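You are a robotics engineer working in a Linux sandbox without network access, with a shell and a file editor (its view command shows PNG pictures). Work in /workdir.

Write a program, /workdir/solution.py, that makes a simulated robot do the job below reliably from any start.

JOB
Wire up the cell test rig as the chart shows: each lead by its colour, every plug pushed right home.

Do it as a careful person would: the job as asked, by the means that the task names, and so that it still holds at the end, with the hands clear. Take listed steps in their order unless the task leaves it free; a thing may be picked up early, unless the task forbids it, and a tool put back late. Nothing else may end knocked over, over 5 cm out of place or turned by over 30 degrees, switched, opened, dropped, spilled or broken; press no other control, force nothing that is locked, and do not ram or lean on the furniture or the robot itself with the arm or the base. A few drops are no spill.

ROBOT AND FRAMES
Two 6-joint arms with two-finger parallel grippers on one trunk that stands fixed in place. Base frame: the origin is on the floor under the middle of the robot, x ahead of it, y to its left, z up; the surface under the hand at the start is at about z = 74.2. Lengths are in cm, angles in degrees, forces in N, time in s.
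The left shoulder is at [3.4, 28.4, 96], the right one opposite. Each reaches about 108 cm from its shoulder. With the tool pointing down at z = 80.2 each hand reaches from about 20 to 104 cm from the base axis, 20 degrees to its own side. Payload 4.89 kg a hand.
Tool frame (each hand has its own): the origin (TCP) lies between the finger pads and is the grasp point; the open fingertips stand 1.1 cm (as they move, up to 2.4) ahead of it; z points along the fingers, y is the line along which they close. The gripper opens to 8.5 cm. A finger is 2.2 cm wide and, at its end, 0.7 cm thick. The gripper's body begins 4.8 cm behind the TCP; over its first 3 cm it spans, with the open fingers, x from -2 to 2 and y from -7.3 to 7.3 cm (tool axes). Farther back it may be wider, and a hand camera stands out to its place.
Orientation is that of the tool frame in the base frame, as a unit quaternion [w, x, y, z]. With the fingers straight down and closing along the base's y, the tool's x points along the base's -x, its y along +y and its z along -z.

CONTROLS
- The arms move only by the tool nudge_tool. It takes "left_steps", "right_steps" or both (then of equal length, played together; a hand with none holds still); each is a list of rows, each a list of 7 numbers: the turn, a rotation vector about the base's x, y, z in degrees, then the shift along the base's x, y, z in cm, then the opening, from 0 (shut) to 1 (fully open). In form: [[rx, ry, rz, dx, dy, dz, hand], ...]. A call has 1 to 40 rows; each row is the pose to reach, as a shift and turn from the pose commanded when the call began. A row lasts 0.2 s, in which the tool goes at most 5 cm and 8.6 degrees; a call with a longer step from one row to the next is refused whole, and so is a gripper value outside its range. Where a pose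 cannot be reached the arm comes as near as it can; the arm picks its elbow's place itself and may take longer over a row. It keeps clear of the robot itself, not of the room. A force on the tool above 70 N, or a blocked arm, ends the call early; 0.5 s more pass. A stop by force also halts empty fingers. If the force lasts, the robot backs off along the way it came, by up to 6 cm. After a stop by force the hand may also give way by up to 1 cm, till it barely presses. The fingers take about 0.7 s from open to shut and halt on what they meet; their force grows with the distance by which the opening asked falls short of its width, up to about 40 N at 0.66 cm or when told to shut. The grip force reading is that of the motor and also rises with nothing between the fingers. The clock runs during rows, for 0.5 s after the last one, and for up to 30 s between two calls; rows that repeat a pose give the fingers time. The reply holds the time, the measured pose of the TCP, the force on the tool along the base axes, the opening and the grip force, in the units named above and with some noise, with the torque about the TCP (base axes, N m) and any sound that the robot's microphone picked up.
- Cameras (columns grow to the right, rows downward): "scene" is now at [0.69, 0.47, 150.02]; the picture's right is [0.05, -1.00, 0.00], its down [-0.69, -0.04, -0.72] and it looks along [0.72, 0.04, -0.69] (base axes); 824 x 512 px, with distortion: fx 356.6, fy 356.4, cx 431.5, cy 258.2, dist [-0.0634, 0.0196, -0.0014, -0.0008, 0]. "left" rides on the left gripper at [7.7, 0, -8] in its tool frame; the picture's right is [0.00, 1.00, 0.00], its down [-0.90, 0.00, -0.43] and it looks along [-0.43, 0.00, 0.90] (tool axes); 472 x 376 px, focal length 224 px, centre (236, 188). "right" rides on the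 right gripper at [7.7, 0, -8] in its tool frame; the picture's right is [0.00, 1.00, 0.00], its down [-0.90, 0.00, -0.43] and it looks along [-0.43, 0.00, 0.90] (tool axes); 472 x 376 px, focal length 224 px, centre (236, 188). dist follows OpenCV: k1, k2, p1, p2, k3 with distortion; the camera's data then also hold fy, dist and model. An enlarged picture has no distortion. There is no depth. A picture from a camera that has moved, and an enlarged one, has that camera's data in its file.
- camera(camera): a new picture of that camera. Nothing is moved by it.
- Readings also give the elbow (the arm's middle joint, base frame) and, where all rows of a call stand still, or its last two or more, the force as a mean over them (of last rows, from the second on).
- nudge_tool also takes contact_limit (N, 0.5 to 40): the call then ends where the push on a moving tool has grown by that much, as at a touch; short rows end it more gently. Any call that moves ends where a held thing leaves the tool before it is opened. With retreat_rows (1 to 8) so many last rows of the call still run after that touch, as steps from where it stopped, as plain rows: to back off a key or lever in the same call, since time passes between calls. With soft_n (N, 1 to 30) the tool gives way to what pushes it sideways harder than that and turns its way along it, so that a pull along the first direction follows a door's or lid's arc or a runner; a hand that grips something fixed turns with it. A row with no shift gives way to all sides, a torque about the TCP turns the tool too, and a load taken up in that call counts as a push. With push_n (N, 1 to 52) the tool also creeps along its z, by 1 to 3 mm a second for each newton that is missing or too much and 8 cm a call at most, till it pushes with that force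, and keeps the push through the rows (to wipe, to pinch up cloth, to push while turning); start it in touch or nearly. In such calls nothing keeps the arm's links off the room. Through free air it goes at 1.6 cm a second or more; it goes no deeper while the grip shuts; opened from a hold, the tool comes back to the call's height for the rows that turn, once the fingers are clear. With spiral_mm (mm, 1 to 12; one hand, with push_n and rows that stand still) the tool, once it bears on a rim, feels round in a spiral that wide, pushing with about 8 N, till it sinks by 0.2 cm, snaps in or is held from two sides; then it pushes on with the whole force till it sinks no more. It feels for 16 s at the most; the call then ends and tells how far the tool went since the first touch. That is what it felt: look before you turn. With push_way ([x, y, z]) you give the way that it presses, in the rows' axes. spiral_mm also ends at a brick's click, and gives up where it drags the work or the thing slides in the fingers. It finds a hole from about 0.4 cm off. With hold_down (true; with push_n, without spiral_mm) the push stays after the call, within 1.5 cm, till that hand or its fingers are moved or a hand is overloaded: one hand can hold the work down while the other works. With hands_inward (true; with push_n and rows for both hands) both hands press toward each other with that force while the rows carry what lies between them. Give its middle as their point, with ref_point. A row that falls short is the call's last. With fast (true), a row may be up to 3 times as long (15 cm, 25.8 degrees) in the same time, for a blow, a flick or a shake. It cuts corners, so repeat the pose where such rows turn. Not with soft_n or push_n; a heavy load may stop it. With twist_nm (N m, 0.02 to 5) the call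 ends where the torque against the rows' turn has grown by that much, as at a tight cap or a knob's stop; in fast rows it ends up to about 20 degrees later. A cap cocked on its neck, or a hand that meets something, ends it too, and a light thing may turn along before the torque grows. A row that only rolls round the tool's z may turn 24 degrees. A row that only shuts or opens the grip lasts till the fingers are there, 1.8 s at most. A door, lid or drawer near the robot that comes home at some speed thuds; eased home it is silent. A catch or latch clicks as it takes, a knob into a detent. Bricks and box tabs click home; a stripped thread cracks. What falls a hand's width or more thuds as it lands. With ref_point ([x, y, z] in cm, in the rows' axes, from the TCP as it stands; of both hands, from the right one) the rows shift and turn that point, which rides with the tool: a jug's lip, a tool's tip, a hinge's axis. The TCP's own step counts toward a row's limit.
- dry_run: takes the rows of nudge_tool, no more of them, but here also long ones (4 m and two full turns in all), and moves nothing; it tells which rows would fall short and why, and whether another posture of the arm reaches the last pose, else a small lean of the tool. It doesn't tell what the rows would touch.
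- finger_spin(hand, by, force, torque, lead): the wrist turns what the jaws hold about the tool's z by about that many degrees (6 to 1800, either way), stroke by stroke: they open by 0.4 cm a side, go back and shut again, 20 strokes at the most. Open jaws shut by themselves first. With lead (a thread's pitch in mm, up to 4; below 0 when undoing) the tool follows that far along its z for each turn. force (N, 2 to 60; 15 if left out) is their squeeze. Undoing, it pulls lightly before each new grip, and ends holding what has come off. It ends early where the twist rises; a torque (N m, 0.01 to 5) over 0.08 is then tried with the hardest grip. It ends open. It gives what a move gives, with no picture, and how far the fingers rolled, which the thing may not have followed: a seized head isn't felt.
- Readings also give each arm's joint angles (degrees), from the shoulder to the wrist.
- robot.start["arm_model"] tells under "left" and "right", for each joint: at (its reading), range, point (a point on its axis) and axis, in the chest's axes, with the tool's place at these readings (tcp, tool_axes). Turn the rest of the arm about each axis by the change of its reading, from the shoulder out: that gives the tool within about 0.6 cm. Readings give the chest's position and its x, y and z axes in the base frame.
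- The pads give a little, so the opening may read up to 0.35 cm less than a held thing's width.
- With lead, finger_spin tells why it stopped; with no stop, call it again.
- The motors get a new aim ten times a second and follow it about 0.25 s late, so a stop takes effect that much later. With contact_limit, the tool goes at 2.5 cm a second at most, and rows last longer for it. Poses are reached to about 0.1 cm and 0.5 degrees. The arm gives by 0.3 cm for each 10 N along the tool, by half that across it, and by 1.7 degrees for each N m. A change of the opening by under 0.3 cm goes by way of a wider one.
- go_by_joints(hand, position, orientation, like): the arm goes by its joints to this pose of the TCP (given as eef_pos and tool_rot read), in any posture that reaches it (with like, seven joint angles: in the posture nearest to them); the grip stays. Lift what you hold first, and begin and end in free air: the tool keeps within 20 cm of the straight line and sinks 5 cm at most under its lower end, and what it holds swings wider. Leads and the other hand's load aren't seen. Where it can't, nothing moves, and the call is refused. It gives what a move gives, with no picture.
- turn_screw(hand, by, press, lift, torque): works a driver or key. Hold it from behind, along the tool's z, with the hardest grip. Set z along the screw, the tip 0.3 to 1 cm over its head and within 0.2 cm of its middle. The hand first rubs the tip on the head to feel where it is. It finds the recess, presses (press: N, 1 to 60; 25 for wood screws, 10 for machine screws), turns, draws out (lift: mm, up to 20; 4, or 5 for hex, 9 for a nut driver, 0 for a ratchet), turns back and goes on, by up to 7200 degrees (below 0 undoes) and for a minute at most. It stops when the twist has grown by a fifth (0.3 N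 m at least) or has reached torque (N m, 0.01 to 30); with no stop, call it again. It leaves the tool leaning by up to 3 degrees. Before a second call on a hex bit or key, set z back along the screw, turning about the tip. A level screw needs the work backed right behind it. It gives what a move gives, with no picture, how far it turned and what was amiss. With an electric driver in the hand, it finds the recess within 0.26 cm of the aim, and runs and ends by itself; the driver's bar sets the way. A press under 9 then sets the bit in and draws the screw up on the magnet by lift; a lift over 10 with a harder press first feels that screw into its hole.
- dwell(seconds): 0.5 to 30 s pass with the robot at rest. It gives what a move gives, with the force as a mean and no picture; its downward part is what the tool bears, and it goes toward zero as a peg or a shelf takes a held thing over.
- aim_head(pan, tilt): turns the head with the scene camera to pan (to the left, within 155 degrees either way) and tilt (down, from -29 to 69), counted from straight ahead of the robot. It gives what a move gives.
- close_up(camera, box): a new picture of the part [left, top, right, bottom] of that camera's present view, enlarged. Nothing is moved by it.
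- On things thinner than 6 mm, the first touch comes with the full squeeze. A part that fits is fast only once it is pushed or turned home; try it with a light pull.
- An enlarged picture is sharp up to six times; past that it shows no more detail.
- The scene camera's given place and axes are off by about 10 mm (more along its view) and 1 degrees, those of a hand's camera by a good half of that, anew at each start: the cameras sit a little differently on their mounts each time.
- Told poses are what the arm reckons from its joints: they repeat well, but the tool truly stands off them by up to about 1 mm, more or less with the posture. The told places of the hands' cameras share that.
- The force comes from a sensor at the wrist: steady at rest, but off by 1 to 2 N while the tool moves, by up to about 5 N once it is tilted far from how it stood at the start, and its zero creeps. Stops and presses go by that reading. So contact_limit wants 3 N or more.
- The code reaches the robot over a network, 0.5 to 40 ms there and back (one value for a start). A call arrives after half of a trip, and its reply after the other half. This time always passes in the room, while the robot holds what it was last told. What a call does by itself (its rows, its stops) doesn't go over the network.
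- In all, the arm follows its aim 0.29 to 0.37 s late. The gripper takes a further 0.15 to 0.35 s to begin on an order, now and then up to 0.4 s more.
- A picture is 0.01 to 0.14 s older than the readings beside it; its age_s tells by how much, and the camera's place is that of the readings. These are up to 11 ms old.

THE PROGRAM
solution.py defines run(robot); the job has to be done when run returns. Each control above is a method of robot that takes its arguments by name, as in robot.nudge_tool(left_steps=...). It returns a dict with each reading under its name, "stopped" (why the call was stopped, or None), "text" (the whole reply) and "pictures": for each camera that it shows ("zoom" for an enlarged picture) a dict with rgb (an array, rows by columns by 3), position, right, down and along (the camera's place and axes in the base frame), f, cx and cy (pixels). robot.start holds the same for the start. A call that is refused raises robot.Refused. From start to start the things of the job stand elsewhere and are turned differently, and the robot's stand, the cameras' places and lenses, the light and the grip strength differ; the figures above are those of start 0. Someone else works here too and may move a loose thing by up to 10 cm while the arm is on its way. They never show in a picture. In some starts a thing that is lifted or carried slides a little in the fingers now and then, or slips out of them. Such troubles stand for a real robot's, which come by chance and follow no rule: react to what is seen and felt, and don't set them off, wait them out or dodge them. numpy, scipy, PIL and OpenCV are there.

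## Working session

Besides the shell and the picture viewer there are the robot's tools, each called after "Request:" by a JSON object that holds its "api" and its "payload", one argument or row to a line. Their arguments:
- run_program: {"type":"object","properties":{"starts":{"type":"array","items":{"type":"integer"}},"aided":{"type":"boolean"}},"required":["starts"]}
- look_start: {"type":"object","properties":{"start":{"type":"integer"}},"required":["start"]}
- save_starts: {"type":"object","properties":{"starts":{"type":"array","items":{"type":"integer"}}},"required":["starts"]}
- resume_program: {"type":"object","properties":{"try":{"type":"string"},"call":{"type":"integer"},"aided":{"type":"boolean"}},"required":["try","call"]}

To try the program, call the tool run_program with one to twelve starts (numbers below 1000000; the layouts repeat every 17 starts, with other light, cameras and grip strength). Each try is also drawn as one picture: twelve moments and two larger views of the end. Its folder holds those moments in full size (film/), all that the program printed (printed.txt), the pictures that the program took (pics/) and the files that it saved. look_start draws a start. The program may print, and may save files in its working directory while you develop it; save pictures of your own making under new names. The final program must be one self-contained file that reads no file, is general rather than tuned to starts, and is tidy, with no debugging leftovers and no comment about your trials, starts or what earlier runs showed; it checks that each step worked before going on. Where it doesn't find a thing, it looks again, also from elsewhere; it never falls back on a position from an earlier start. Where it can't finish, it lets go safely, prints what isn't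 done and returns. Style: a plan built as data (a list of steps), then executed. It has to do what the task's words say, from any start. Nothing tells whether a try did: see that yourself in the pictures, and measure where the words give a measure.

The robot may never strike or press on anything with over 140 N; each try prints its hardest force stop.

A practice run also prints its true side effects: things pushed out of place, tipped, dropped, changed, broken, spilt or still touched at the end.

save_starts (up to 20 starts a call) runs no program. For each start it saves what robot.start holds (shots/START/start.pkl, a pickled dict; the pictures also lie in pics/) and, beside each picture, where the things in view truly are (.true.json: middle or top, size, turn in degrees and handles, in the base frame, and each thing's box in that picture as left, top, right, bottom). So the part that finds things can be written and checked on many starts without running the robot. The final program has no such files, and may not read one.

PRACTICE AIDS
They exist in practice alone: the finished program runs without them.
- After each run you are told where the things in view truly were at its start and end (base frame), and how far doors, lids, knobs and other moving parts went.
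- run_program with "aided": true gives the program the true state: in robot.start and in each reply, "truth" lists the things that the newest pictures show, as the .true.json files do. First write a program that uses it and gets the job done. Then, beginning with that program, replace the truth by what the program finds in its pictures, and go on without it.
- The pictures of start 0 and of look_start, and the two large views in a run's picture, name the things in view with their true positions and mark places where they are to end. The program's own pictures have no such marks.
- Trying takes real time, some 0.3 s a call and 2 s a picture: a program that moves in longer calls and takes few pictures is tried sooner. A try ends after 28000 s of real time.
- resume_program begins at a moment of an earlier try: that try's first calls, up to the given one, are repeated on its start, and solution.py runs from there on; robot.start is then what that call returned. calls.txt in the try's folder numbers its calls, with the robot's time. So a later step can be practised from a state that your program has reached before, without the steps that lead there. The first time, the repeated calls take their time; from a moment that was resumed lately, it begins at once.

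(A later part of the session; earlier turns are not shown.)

View /workdir/v/m0.png

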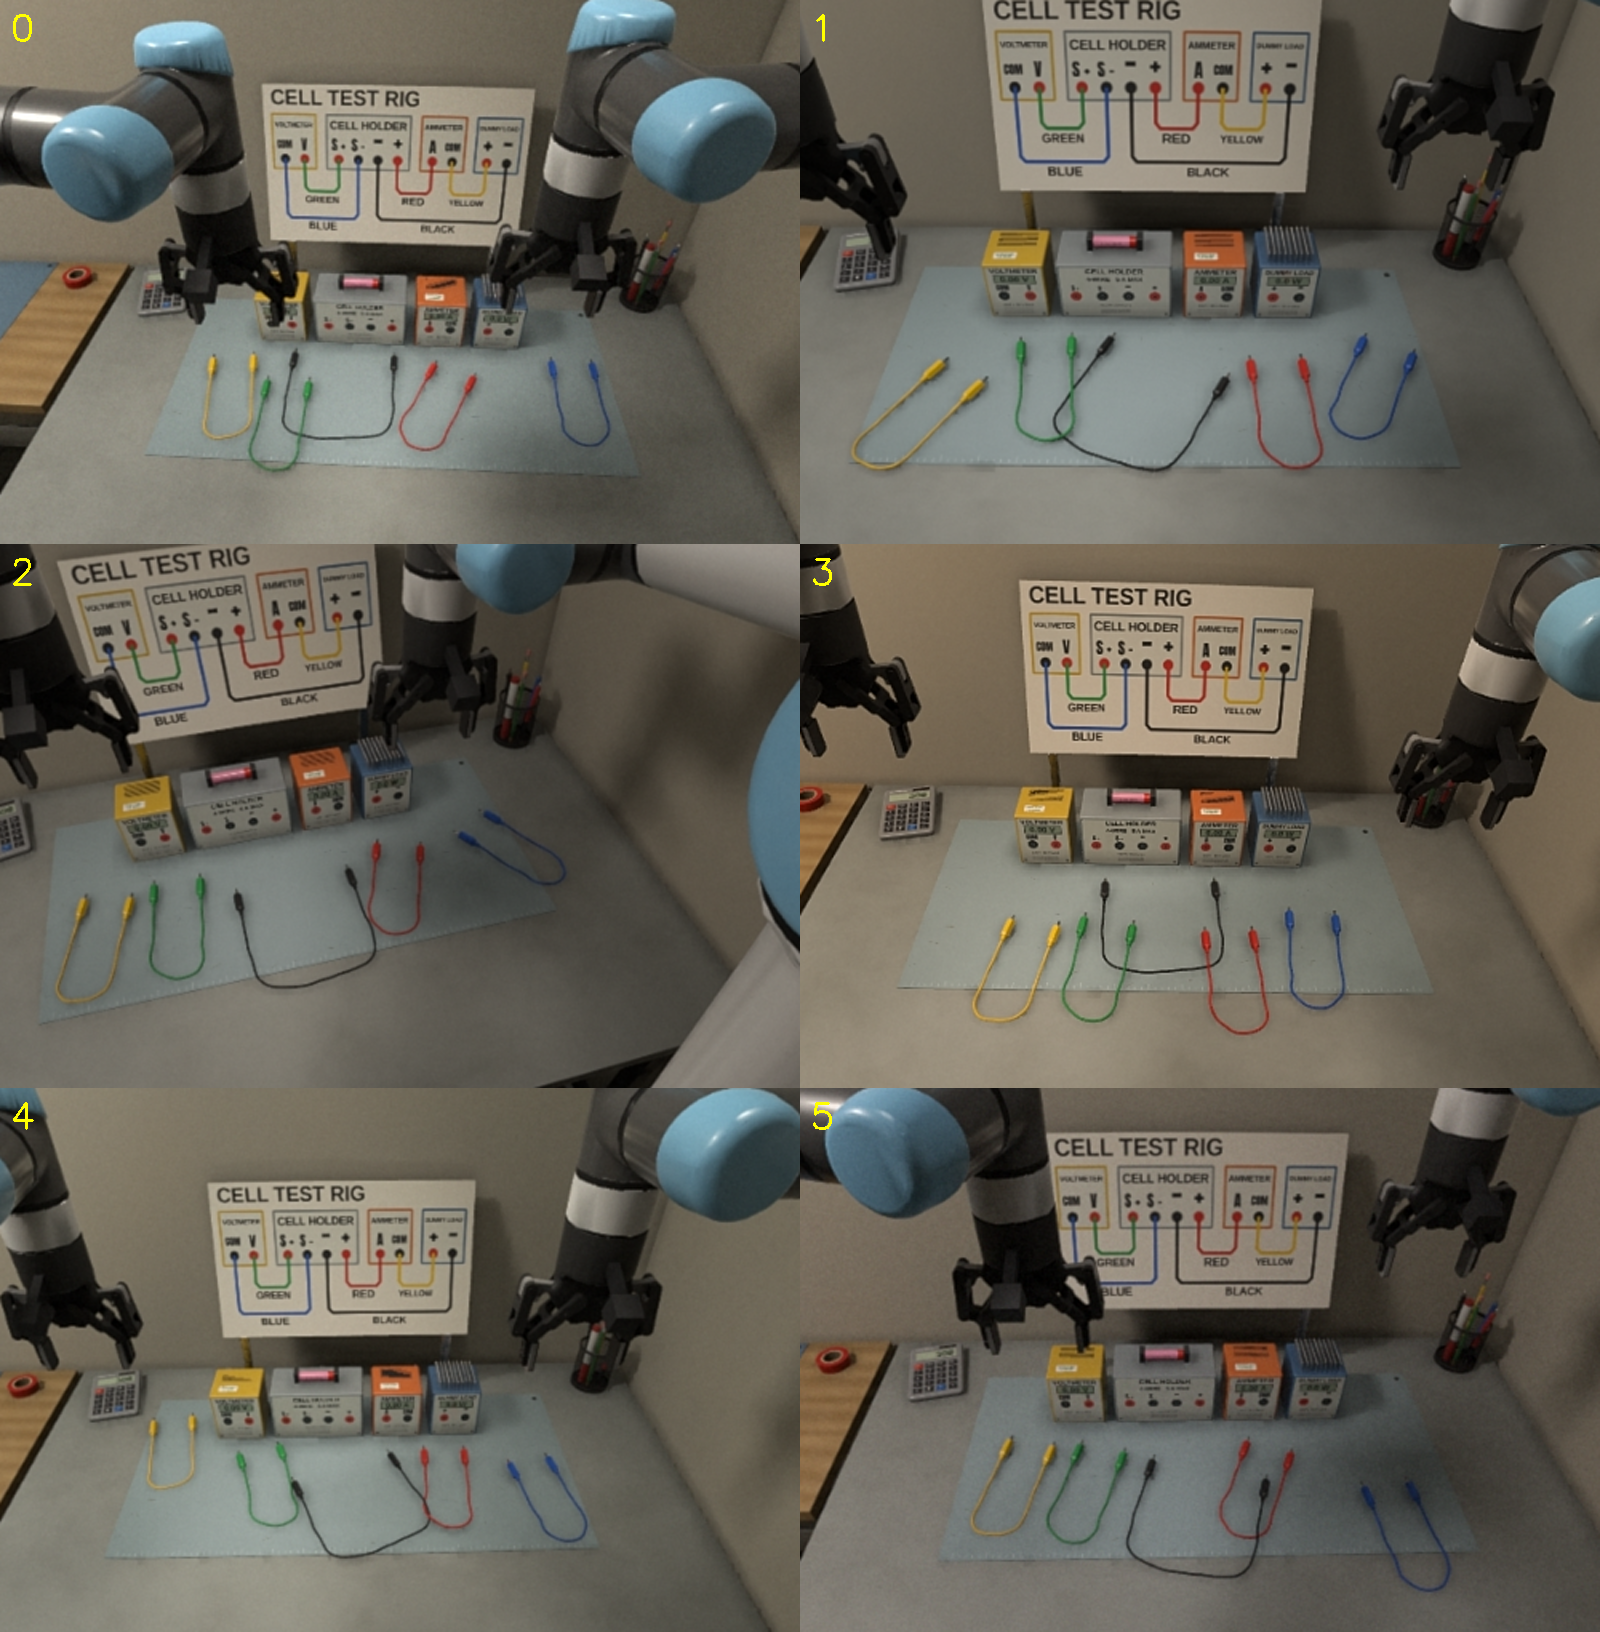

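View /workdir/v/m1.png

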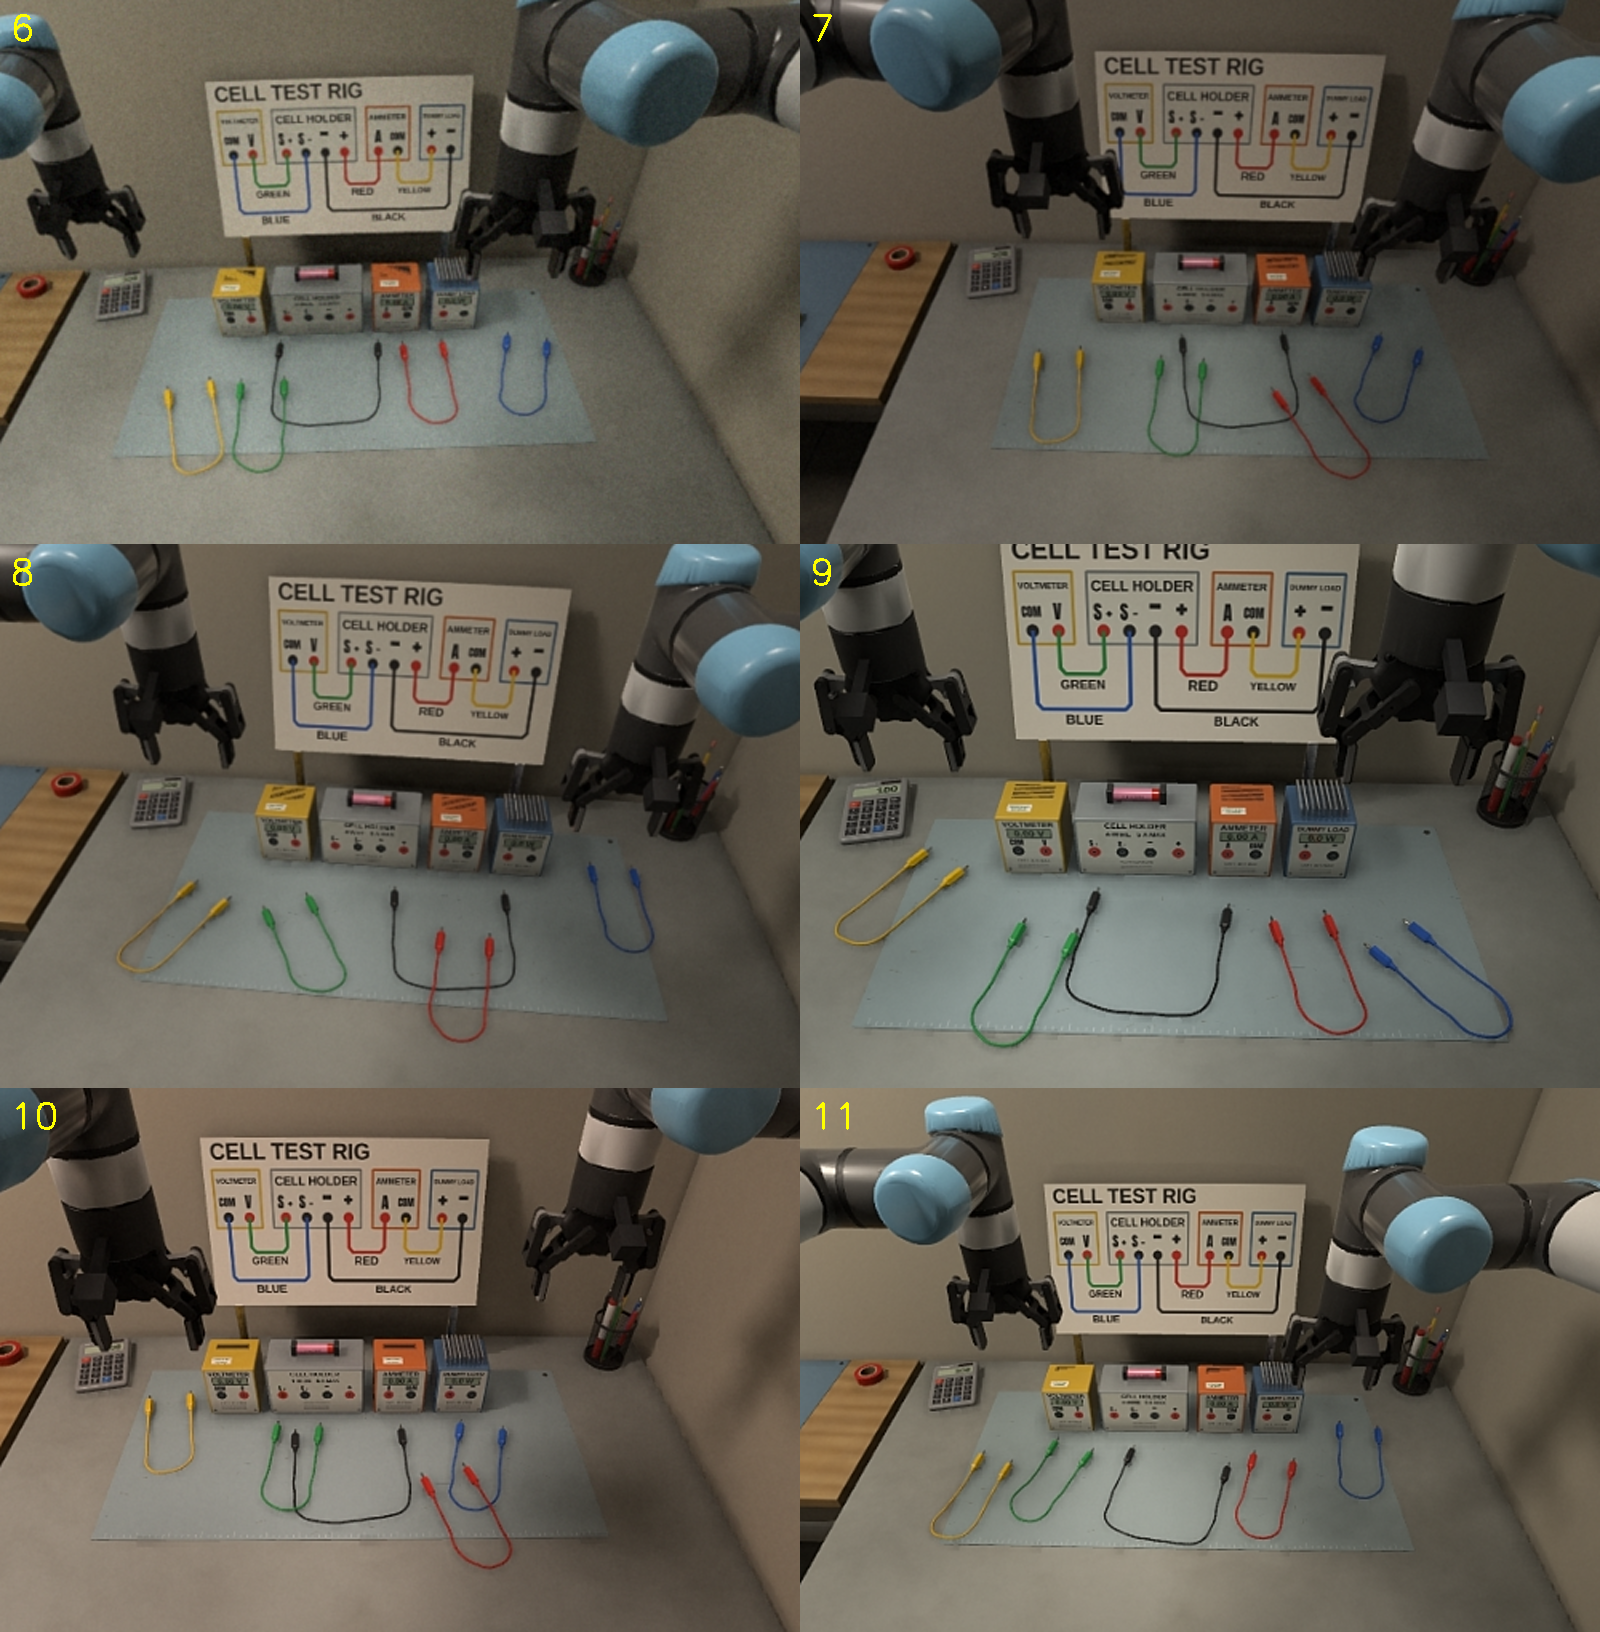

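View /workdir/v/m2.png

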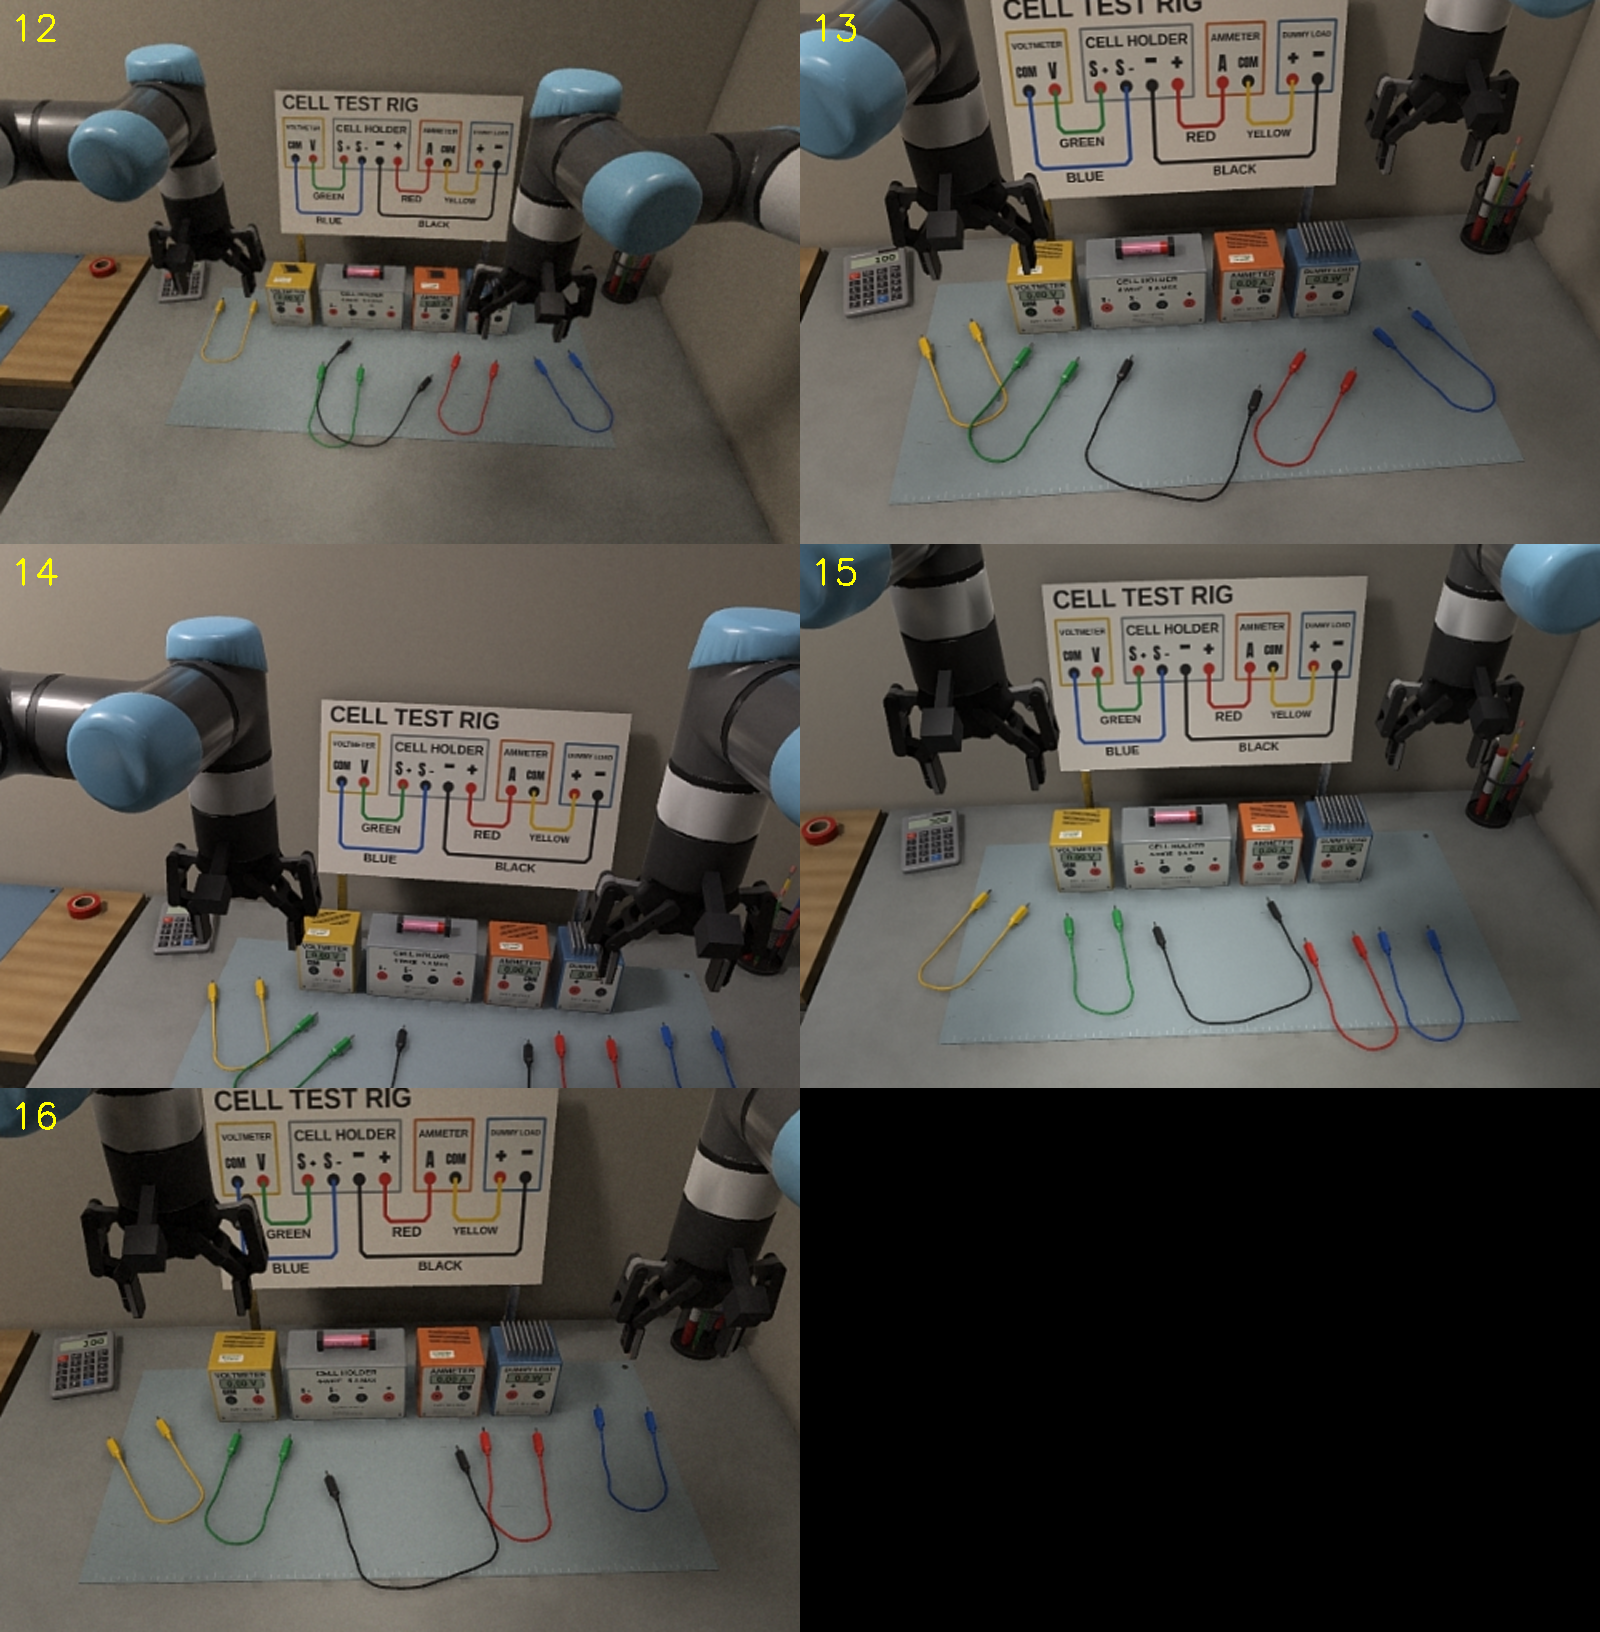

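```bash
cd /workdir; cat > solution.py <<'EOF'
import numpy as np, pickle
from scipy.spatial.transform import Rotation as Rot
def quat(q): return Rot.from_quat([q[1],q[2],q[3],q[0]])
DOWN=Rot.from_quat([0,1,0,0])
def ori(yaw,pitch): return Rot.from_euler('z',yaw,degrees=True)*Rot.from_euler('y',-pitch,degrees=True)*DOWN
def run(robot):
    st={'r':robot.start}
    def go(h,p,R,op):
        r=st['r']; p0=np.array(r[h+'_eef_pos']); R0=quat(r[h+'_tool_rot'])
        d=np.array(p)-p0; rv=(R*R0.inv()).as_rotvec(degrees=True)
        n=int(max(np.linalg.norm(d)/4,np.linalg.norm(rv)/7))+1
        rows=[[*(rv*(i+1)/n),*(d*(i+1)/n),op] for i in range(n)]
        rows.append(rows[-1])
        r=robot.nudge_tool(**{h+'_steps':[[float(x) for x in w] for w in rows]})
        st['r']=r
        print(r['text'], list(r.keys()), list(r['pictures'].keys()))
    print(robot.start.get('truth'))
    go('left',[60,40,100],ori(0,0),1)
    go('right',[60,-40,100],ori(0,0),1)
    r=robot.close_up(camera='scene',box=[350,180,540,270]); print(r['text'],{k:(v if k!='rgb' else v.shape) for k,v in r['pictures']['zoom'].items()})
    r=robot.close_up(camera='scene',box=[350,70,545,195])
    go('right',[76,-3,84],ori(0,20),1)
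    r=robot.camera(camera='right'); print(r['text'], r.get('truth'))
    r=robot.close_up(camera='right',box=[157,120,315,246]); print(r['text'],{k:(v if k!='rgb' else v.shape) for k,v in r['pictures']['zoom'].items()})
    go('right',[78,-28.2,80],ori(0,15),0.5)
    r=robot.camera(camera='right')
    r=robot.close_up(camera='right',box=[197,150,275,260]); print(r['text'],{k:(v if k!='rgb' else v.shape) for k,v in r['pictures']['zoom'].items()})
    go('right',[78,-28.2,80],ori(90,15),1)
    r=robot.camera(camera='right')
    r=robot.close_up(camera='right',box=[167,150,305,260])
EOF
```

```text
(no output)
```

Request:
{"api": "run_program", "payload": {
  "starts": [0],
  "aided": true
}}

```text
start 0: the program ran to its end; ended at 13 s after 13 calls; force stops 0; side effects: none; picture: runs/002_start0/film.png
truly, at the start (base frame, cm): yellow lead middle [66.1, 29.8, 74.5]; yellow plug middle [76.2, 35.2, 74.8], turned -81.0 degrees; yellow plug middle [77.4, 27.7, 74.8], turned -81.0 degrees; green lead middle [60.3, 20.2, 74.6]; green plug middle [71.1, 24.1, 74.8], turned -90.0 degrees; green plug middle [71.1, 16.5, 74.8], turned -90.0 degrees; black lead middle [66.0, 10.7, 74.4]; black plug middle [78.6, 20.1, 74.8], turned -90.0 degrees; black plug middle [78.6, 1.3, 74.8], turned -90.0 degrees; red lead middle [65.5, -5.0, 74.5]; red plug middle [77.0, -5.6, 74.8], turned -112.0 degrees; red plug middle [74.1, -12.7, 74.8], turned -112.0 degrees; blue lead middle [67.9, -31.7, 74.5]; blue plug middle [78.8, -28.2, 74.8], turned -91.0 degrees; blue plug middle [78.6, -35.8, 74.8], turned -91.0 degrees
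truly, at the end (base frame, cm): yellow lead middle [66.1, 29.8, 74.5]; yellow plug middle [76.2, 35.2, 74.8], turned -81.0 degrees; yellow plug middle [77.4, 27.7, 74.8], turned -81.0 degrees; green lead middle [60.3, 20.2, 74.6]; green plug middle [71.1, 24.1, 74.8], turned -90.0 degrees; green plug middle [71.1, 16.5, 74.8], turned -90.0 degrees; black lead middle [66.0, 10.7, 74.4]; black plug middle [78.6, 20.1, 74.8], turned -90.0 degrees; black plug middle [78.6, 1.3, 74.8], turned -90.0 degrees; red lead middle [65.5, -5.0, 74.5]; red plug middle [77.0, -5.6, 74.8], turned -112.0 degrees; red plug middle [74.1, -12.7, 74.8], turned -112.0 degrees; blue lead middle [67.9, -31.7, 74.5]; blue plug middle [78.8, -28.2, 74.8], turned -91.0 degrees; blue plug middle [78.6, -35.8, 74.8], turned -91.0 degrees; pen pot middle [101.0, -50.5, 78.9], turned -90.0 degrees
left_joint angles: [-12.2, 7.7, 0.0, 103.1, 110.8, 90.0, -12.3]
left_elbow: [11.72, 42.51, 138.1]
right_eef_pos: [77.98, -28.21, 80.0]
right_tool_rot: [0.134, -0.001, 0.991, 0.0]
right_force: [-0.7, -1.4, -0.6]
right_moment: [0.17, -0.14, 0.04]
right_width: 4.24
right_grip_force: 0.0
right_joint angles: [0.3, 41.1, 0.0, 93.2, 149.6, 90.1, 0.2]
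right_elbow: [33.9, -41.07, 128.01]
right joints allow a turn about the tool's z of: [170.0, -170.0]
chest position: [-0.01, -0.0, 96.01]
chest axes: [[1.0, -0.0001, 0.0], [0.0001, 1.0, 0.0], [0.0, 0.0, 1.0]]
head pan, tilt: [2.9, 43.9] ['stopped', 'text', 'time_s', 'left_eef_pos', 'left_tool_rot', 'left_force', 'left_moment', 'left_width', 'left_grip_force', 'left_joint angles', 'left_elbow', 'right_eef_pos', 'right_tool_rot', 'right_force', 'right_moment', 'right_width', 'right_grip_force', 'right_joint angles', 'right_elbow', "right joints allow a turn about the tool's z of", 'chest position', 'chest axes', 'head pan, tilt', 'truth', 'pictures'] []
3.42 times; it has an f, cx and cy of its own {'position': array([ 68.38, -28.21,  85.78]), 'right': array([-0.0021,  1.    , -0.0011]), 'down': array([0.7549, 0.0023, 0.6558]), 'along': array([ 6.558e-01,  5.000e-04, -7.549e-01]), 'f': 766.5, 'cx': 236.0, 'cy': 129.9, 'age_s': 0.107, 'rgb': (376, 472, 3)}
time_s: 13.4
left_eef_pos: [60.01, 40.01, 100.0]
left_tool_rot: [0.0, 0.0, 1.0, 0.0]
left_force: [-0.3, 0.2, 0.1]
left_moment: [0.01, -0.05, 0.01]
left_width: 8.52
left_grip_force: 0.1
left_joint angles: [-12.3, 7.7, 0.0, 103.1, 110.8, 90.0, -12.3]
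left_elbow: [11.72, 42.51, 138.1]
right_eef_pos: [78.0, -28.18, 80.01]
right_tool_rot: [0.095, -0.7, 0.702, 0.091]
right_force: [-1.8, -0.2, -0.6]
right_moment: [0.05, -0.24, -0.08]
right_width: 8.52
right_grip_force: 0.0
right_joint angles: [-4.7, 43.7, 0.0, 82.5, 125.2, 74.9, -94.6]
right_elbow: [35.3, -43.69, 126.7]
right joints allow a turn about the tool's z of: [270.0, -80.0]
chest position: [-0.01, -0.0, 96.01]
chest axes: [[1.0, 0.0, 0.0], [0.0, 1.0, 0.0], [0.0, 0.0, 1.0]]
head pan, tilt: [2.9, 43.9] ['stopped', 'text', 'time_s', 'left_eef_pos', 'left_tool_rot', 'left_force', 'left_moment', 'left_width', 'left_grip_force', 'left_joint angles', 'left_elbow', 'right_eef_pos', 'right_tool_rot', 'right_force', 'right_moment', 'right_width', 'right_grip_force', 'right_joint angles', 'right_elbow', "right joints allow a turn about the tool's z of", 'chest position', 'chest axes', 'head pan, tilt', 'truth', 'pictures'] []
```

```bash
cd /workdir; ls
```

```text
pics
runs
shots
solution.py
start0
v
```

```bash
cd /workdir/runs/002_start0; ls . pics film; cat calls.txt; grep -n -i -E "times|picture" printed.txt | cut -c1-400; head -c 1200 printed.txt; sed -n 2,24p printed.txt | cut -c1-200
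```

```text
.:
calls.txt
film
film.png
pics
printed.txt
solution.py

film:
00_0s.png
01_0s.png
02_8s.png
03_8s.png
04_8s.png
05_8s.png
06_13s.png
07_13s.png
08_13s.png
09_13s.png
10_13s.png
11_13s.png

pics:
000_left.json
000_left.png
000_right.json
000_right.png
000_scene.json
000_scene.png
003_zoom.json
003_zoom.png
004_zoom.json
004_zoom.png
007_right.json
007_right.png
008_zoom.json
008_zoom.png
010_right.json
010_right.png
011_zoom.json
011_zoom.png
014_right.json
014_right.png
015_zoom.json
015_zoom.png
1 2.1 s nudge_tool
2 4.4 s nudge_tool
3 4.4 s close_up
4 4.5 s close_up
5 7.6 s nudge_tool
6 7.6 s camera
7 7.6 s close_up
8 9.9 s nudge_tool
9 9.9 s camera
10 9.9 s close_up
11 13.4 s nudge_tool
12 13.4 s camera
13 13.4 s close_up
22:head pan, tilt: [2.9, 43.9] ['stopped', 'text', 'time_s', 'left_eef_pos', 'left_tool_rot', 'left_force', 'left_moment', 'left_width', 'left_grip_force', 'left_joint angles', 'left_elbow', 'right_eef_pos', 'right_tool_rot', 'right_force', 'right_moment', 'right_width', 'right_grip_force', 'right_joint angles', 'right_elbow', "left joints allow a turn about the tool's z of", 'chest position', 'ch
43:head pan, tilt: [2.9, 43.9] ['stopped', 'text', 'time_s', 'left_eef_pos', 'left_tool_rot', 'left_force', 'left_moment', 'left_width', 'left_grip_force', 'left_joint angles', 'left_elbow', 'right_eef_pos', 'right_tool_rot', 'right_force', 'right_moment', 'right_width', 'right_grip_force', 'right_joint angles', 'right_elbow', "right joints allow a turn about the tool's z of", 'chest position', 'c
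44:4.31 times; it has an f, cx and cy of its own {'position': array([  0.69,   0.48, 150.02]), 'right': array([ 5.100e-02, -9.987e-01,  1.000e-04]), 'down': array([-0.6925, -0.0354, -0.7206]), 'along': array([ 0.7196,  0.0367, -0.6934]), 'f': 1535.9, 'cx': 352.6, 'cy': 399.6, 'age_s': 0.103, 'rgb': (511, 824, 3)}
65:head pan, tilt: [2.9, 43.9] ['stopped', 'text', 'time_s', 'left_eef_pos', 'left_tool_rot', 'left_force', 'left_moment', 'left_width', 'left_grip_force', 'left_joint angles', 'left_elbow', 'right_eef_pos', 'right_tool_rot', 'right_force', 'right_moment', 'right_width', 'right_grip_force', 'right_joint angles', 'right_elbow', "right joints allow a turn about the tool's z of", 'chest position', 'c
67:2.98 times; it has an f, cx and cy of its own {'position': array([66.05, -2.91, 89.  ]), 'right': array([ 0.0015,  1.    , -0.0027]), 'down': array([0.7039, 0.0009, 0.7103]), 'along': array([ 0.7103, -0.003 , -0.7039]), 'f': 669.1, 'cx': 236.0, 'cy': 202.9, 'age_s': 0.113, 'rgb': (376, 472, 3)}
88:head pan, tilt: [2.9, 43.9] ['stopped', 'text', 'time_s', 'left_eef_pos', 'left_tool_rot', 'left_force', 'left_moment', 'left_width', 'left_grip_force', 'left_joint angles', 'left_elbow', 'right_eef_pos', 'right_tool_rot', 'right_force', 'right_moment', 'right_width', 'right_grip_force', 'right_joint angles', 'right_elbow', "right joints allow a turn about the tool's z of", 'chest position', 'c
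89:3.42 times; it has an f, cx and cy of its own {'position': array([ 68.38, -28.21,  85.78]), 'right': array([-0.0021,  1.    , -0.0011]), 'down': array([0.7549, 0.0023, 0.6558]), 'along': array([ 6.558e-01,  5.000e-04, -7.549e-01]), 'f': 766.5, 'cx': 236.0, 'cy': 129.9, 'age_s': 0.107, 'rgb': (376, 472, 3)}
110:head pan, tilt: [2.9, 43.9] ['stopped', 'text', 'time_s', 'left_eef_pos', 'left_tool_rot', 'left_force', 'left_moment', 'left_width', 'left_grip_force', 'left_joint angles', 'left_elbow', 'right_eef_pos', 'right_tool_rot', 'right_force', 'right_moment', 'right_width', 'right_grip_force', 'right_joint angles', 'right_elbow', "right joints allow a turn about the tool's z of", 'chest position', '
[{'name': 'yellow lead', 'centre': [66.1, 29.8, 74.5], 'corners': [[74.7, 27.3, 74.8], [73.6, 34.8, 74.8], [59.9, 31.6, 74.4], [61.6, 25.9, 74.4]], 'top_z': 74.8}, {'name': 'yellow plug', 'centre': [76.2, 35.2, 74.8], 'size': [1.4, 1.2, 5.7], 'yaw': -81.0, 'tilt': 90, 'foot_top_z': [74.2, 75.4]}, {'name': 'yellow plug', 'centre': [77.4, 27.7, 74.8], 'size': [1.4, 1.2, 5.7], 'yaw': -81.0, 'tilt': 90, 'foot_top_z': [74.2, 75.4]}, {'name': 'green lead', 'centre': [60.3, 20.2, 74.6], 'corners': [[68.5, 16.4, 74.8], [68.4, 24.0, 74.8], [55.3, 23.1, 74.4], [54.4, 17.4, 74.5]], 'top_z': 74.8}, {'name': 'green plug', 'centre': [71.1, 24.1, 74.8], 'size': [1.4, 1.2, 5.7], 'yaw': -90.0, 'tilt': 90, 'foot_top_z': [74.2, 75.4]}, {'name': 'green plug', 'centre': [71.1, 16.5, 74.8], 'size': [1.4, 1.2, 5.7], 'yaw': -90.0, 'tilt': 90, 'foot_top_z': [74.2, 75.4]}, {'name': 'black lead', 'centre': [66.0, 10.7, 74.4], 'corners': [[75.9, 1.3, 74.8], [76.0, 20.1, 74.8], [62.2, 18.9, 74.4], [62.2, 2.7, 74.4]], 'top_z': 74.8}, {'name': 'black plug', 'centre': [78.6, 20.1, 74.8], 'size': [1.4, 1.2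, 5.7], 'yaw': -90.0, 'tilt': 90, 'foot_top_z': [74.2, 75.4]}, {'name': 'black plug', 'centre': [78.6, 1.3, 74time_s: 2.1
left_eef_pos: [60.02, 40.02, 100.0]
left_tool_rot: [0.0, 0.0, 1.0, -0.001]
left_force: [-0.3, 0.3, 0.5]
left_moment: [-0.03, -0.07, -0.02]
left_width: 8.52
left_grip_force: 0.1
left_joint angles: [-12.3, 7.7, 0.0, 103.0, 110.7, 89.9, -12.3]
left_elbow: [11.72, 42.51, 138.1]
right_eef_pos: [53.68, -16.11, 109.28]
right_tool_rot: [0.001, 0.0, 1.0, 0.001]
right_force: [-0.5, 0.1, 0.1]
right_moment: [-0.04, -0.07, -0.02]
right_width: 8.52
right_grip_force: 0.1
right_joint angles: [14.2, 4.9, 0.0, 92.2, 97.2, 89.9, 14.2]
right_elbow: [9.39, -40.41, 138.31]
left joints allow a turn about the tool's z of: [160.0, -180.0]
chest position: [-0.01, -0.0, 96.01]
chest axes: [[1.0, 0.0, 0.0], [0.0, 1.0, 0.0001], [0.0, -0.0001, 1.0]]
head pan, tilt: [2.9, 43.9] ['stopped', 'text', 'time_s', 'left_eef_pos', 'left_tool_rot', 'left_force', 'left_moment', 'left_width', 'left_grip_force', 'left_joint angles', 'left_elbow', 'right_eef_p
time_s: 4.4
left_eef_pos: [60.02, 39.98, 100.0]
```

View /workdir/runs/002_start0/film.png

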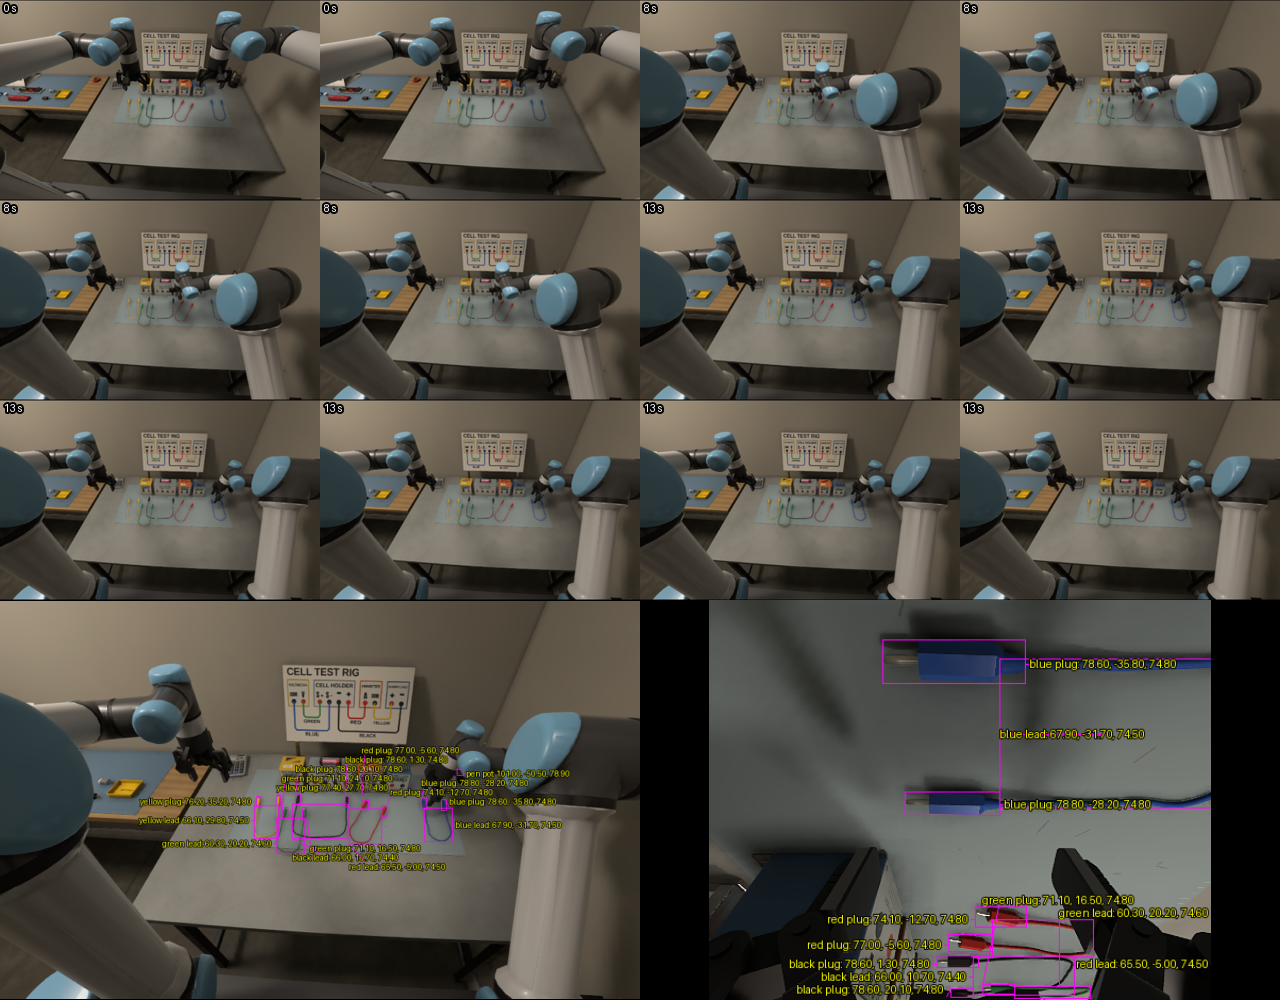

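```bash
cd /workdir; cat > mont.py <<'EOF'
import sys, cv2, numpy as np
def mont(files,out,cols=3,size=(472,376),gain=1.0,rot=False):
    ims=[]
    for f in files:
        im=cv2.imread(f) if isinstance(f,str) else f
        if size: im=cv2.resize(im,size,interpolation=cv2.INTER_AREA if im.shape[1]>size[0] else cv2.INTER_CUBIC)
        if gain!=1: im=(255*(im/255.)**(1/gain)).astype(np.uint8)
        if rot: im=im[::-1,::-1].copy()
        if isinstance(f,str): cv2.putText(im,f.split('/')[-1][:-4],(4,14),0,0.45,(0,255,255),1)
        ims.append(im)
    while len(ims)%cols: ims.append(ims[0]*0)
    cv2.imwrite(out,np.vstack([np.hstack(ims[i:i+cols]) for i in range(0,len(ims),cols)]))
if __name__=='__main__':
    import argparse
    a=argparse.ArgumentParser(); a.add_argument('f',nargs='+'); a.add_argument('-o',default='v/a.png'); a.add_argument('-c',type=int,default=3); a.add_argument('-s',default='472x376'); a.add_argument('-g',type=float,default=1); a.add_argument('-r',action='store_true')
    a=a.parse_args(); mont(a.f,a.o,a.c,tuple(map(int,a.s.split('x'))),a.g,a.r)
EOF
P=runs/002_start0/pics; python3 mont.py $P/007_right.png $P/010_right.png $P/014_right.png $P/008_zoom.png $P/011_zoom.png $P/015_zoom.png -r; python3 mont.py $P/003_zoom.png $P/004_zoom.png -c 2 -s 824x512 -o v/b.png
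```

```text
(no output)
```

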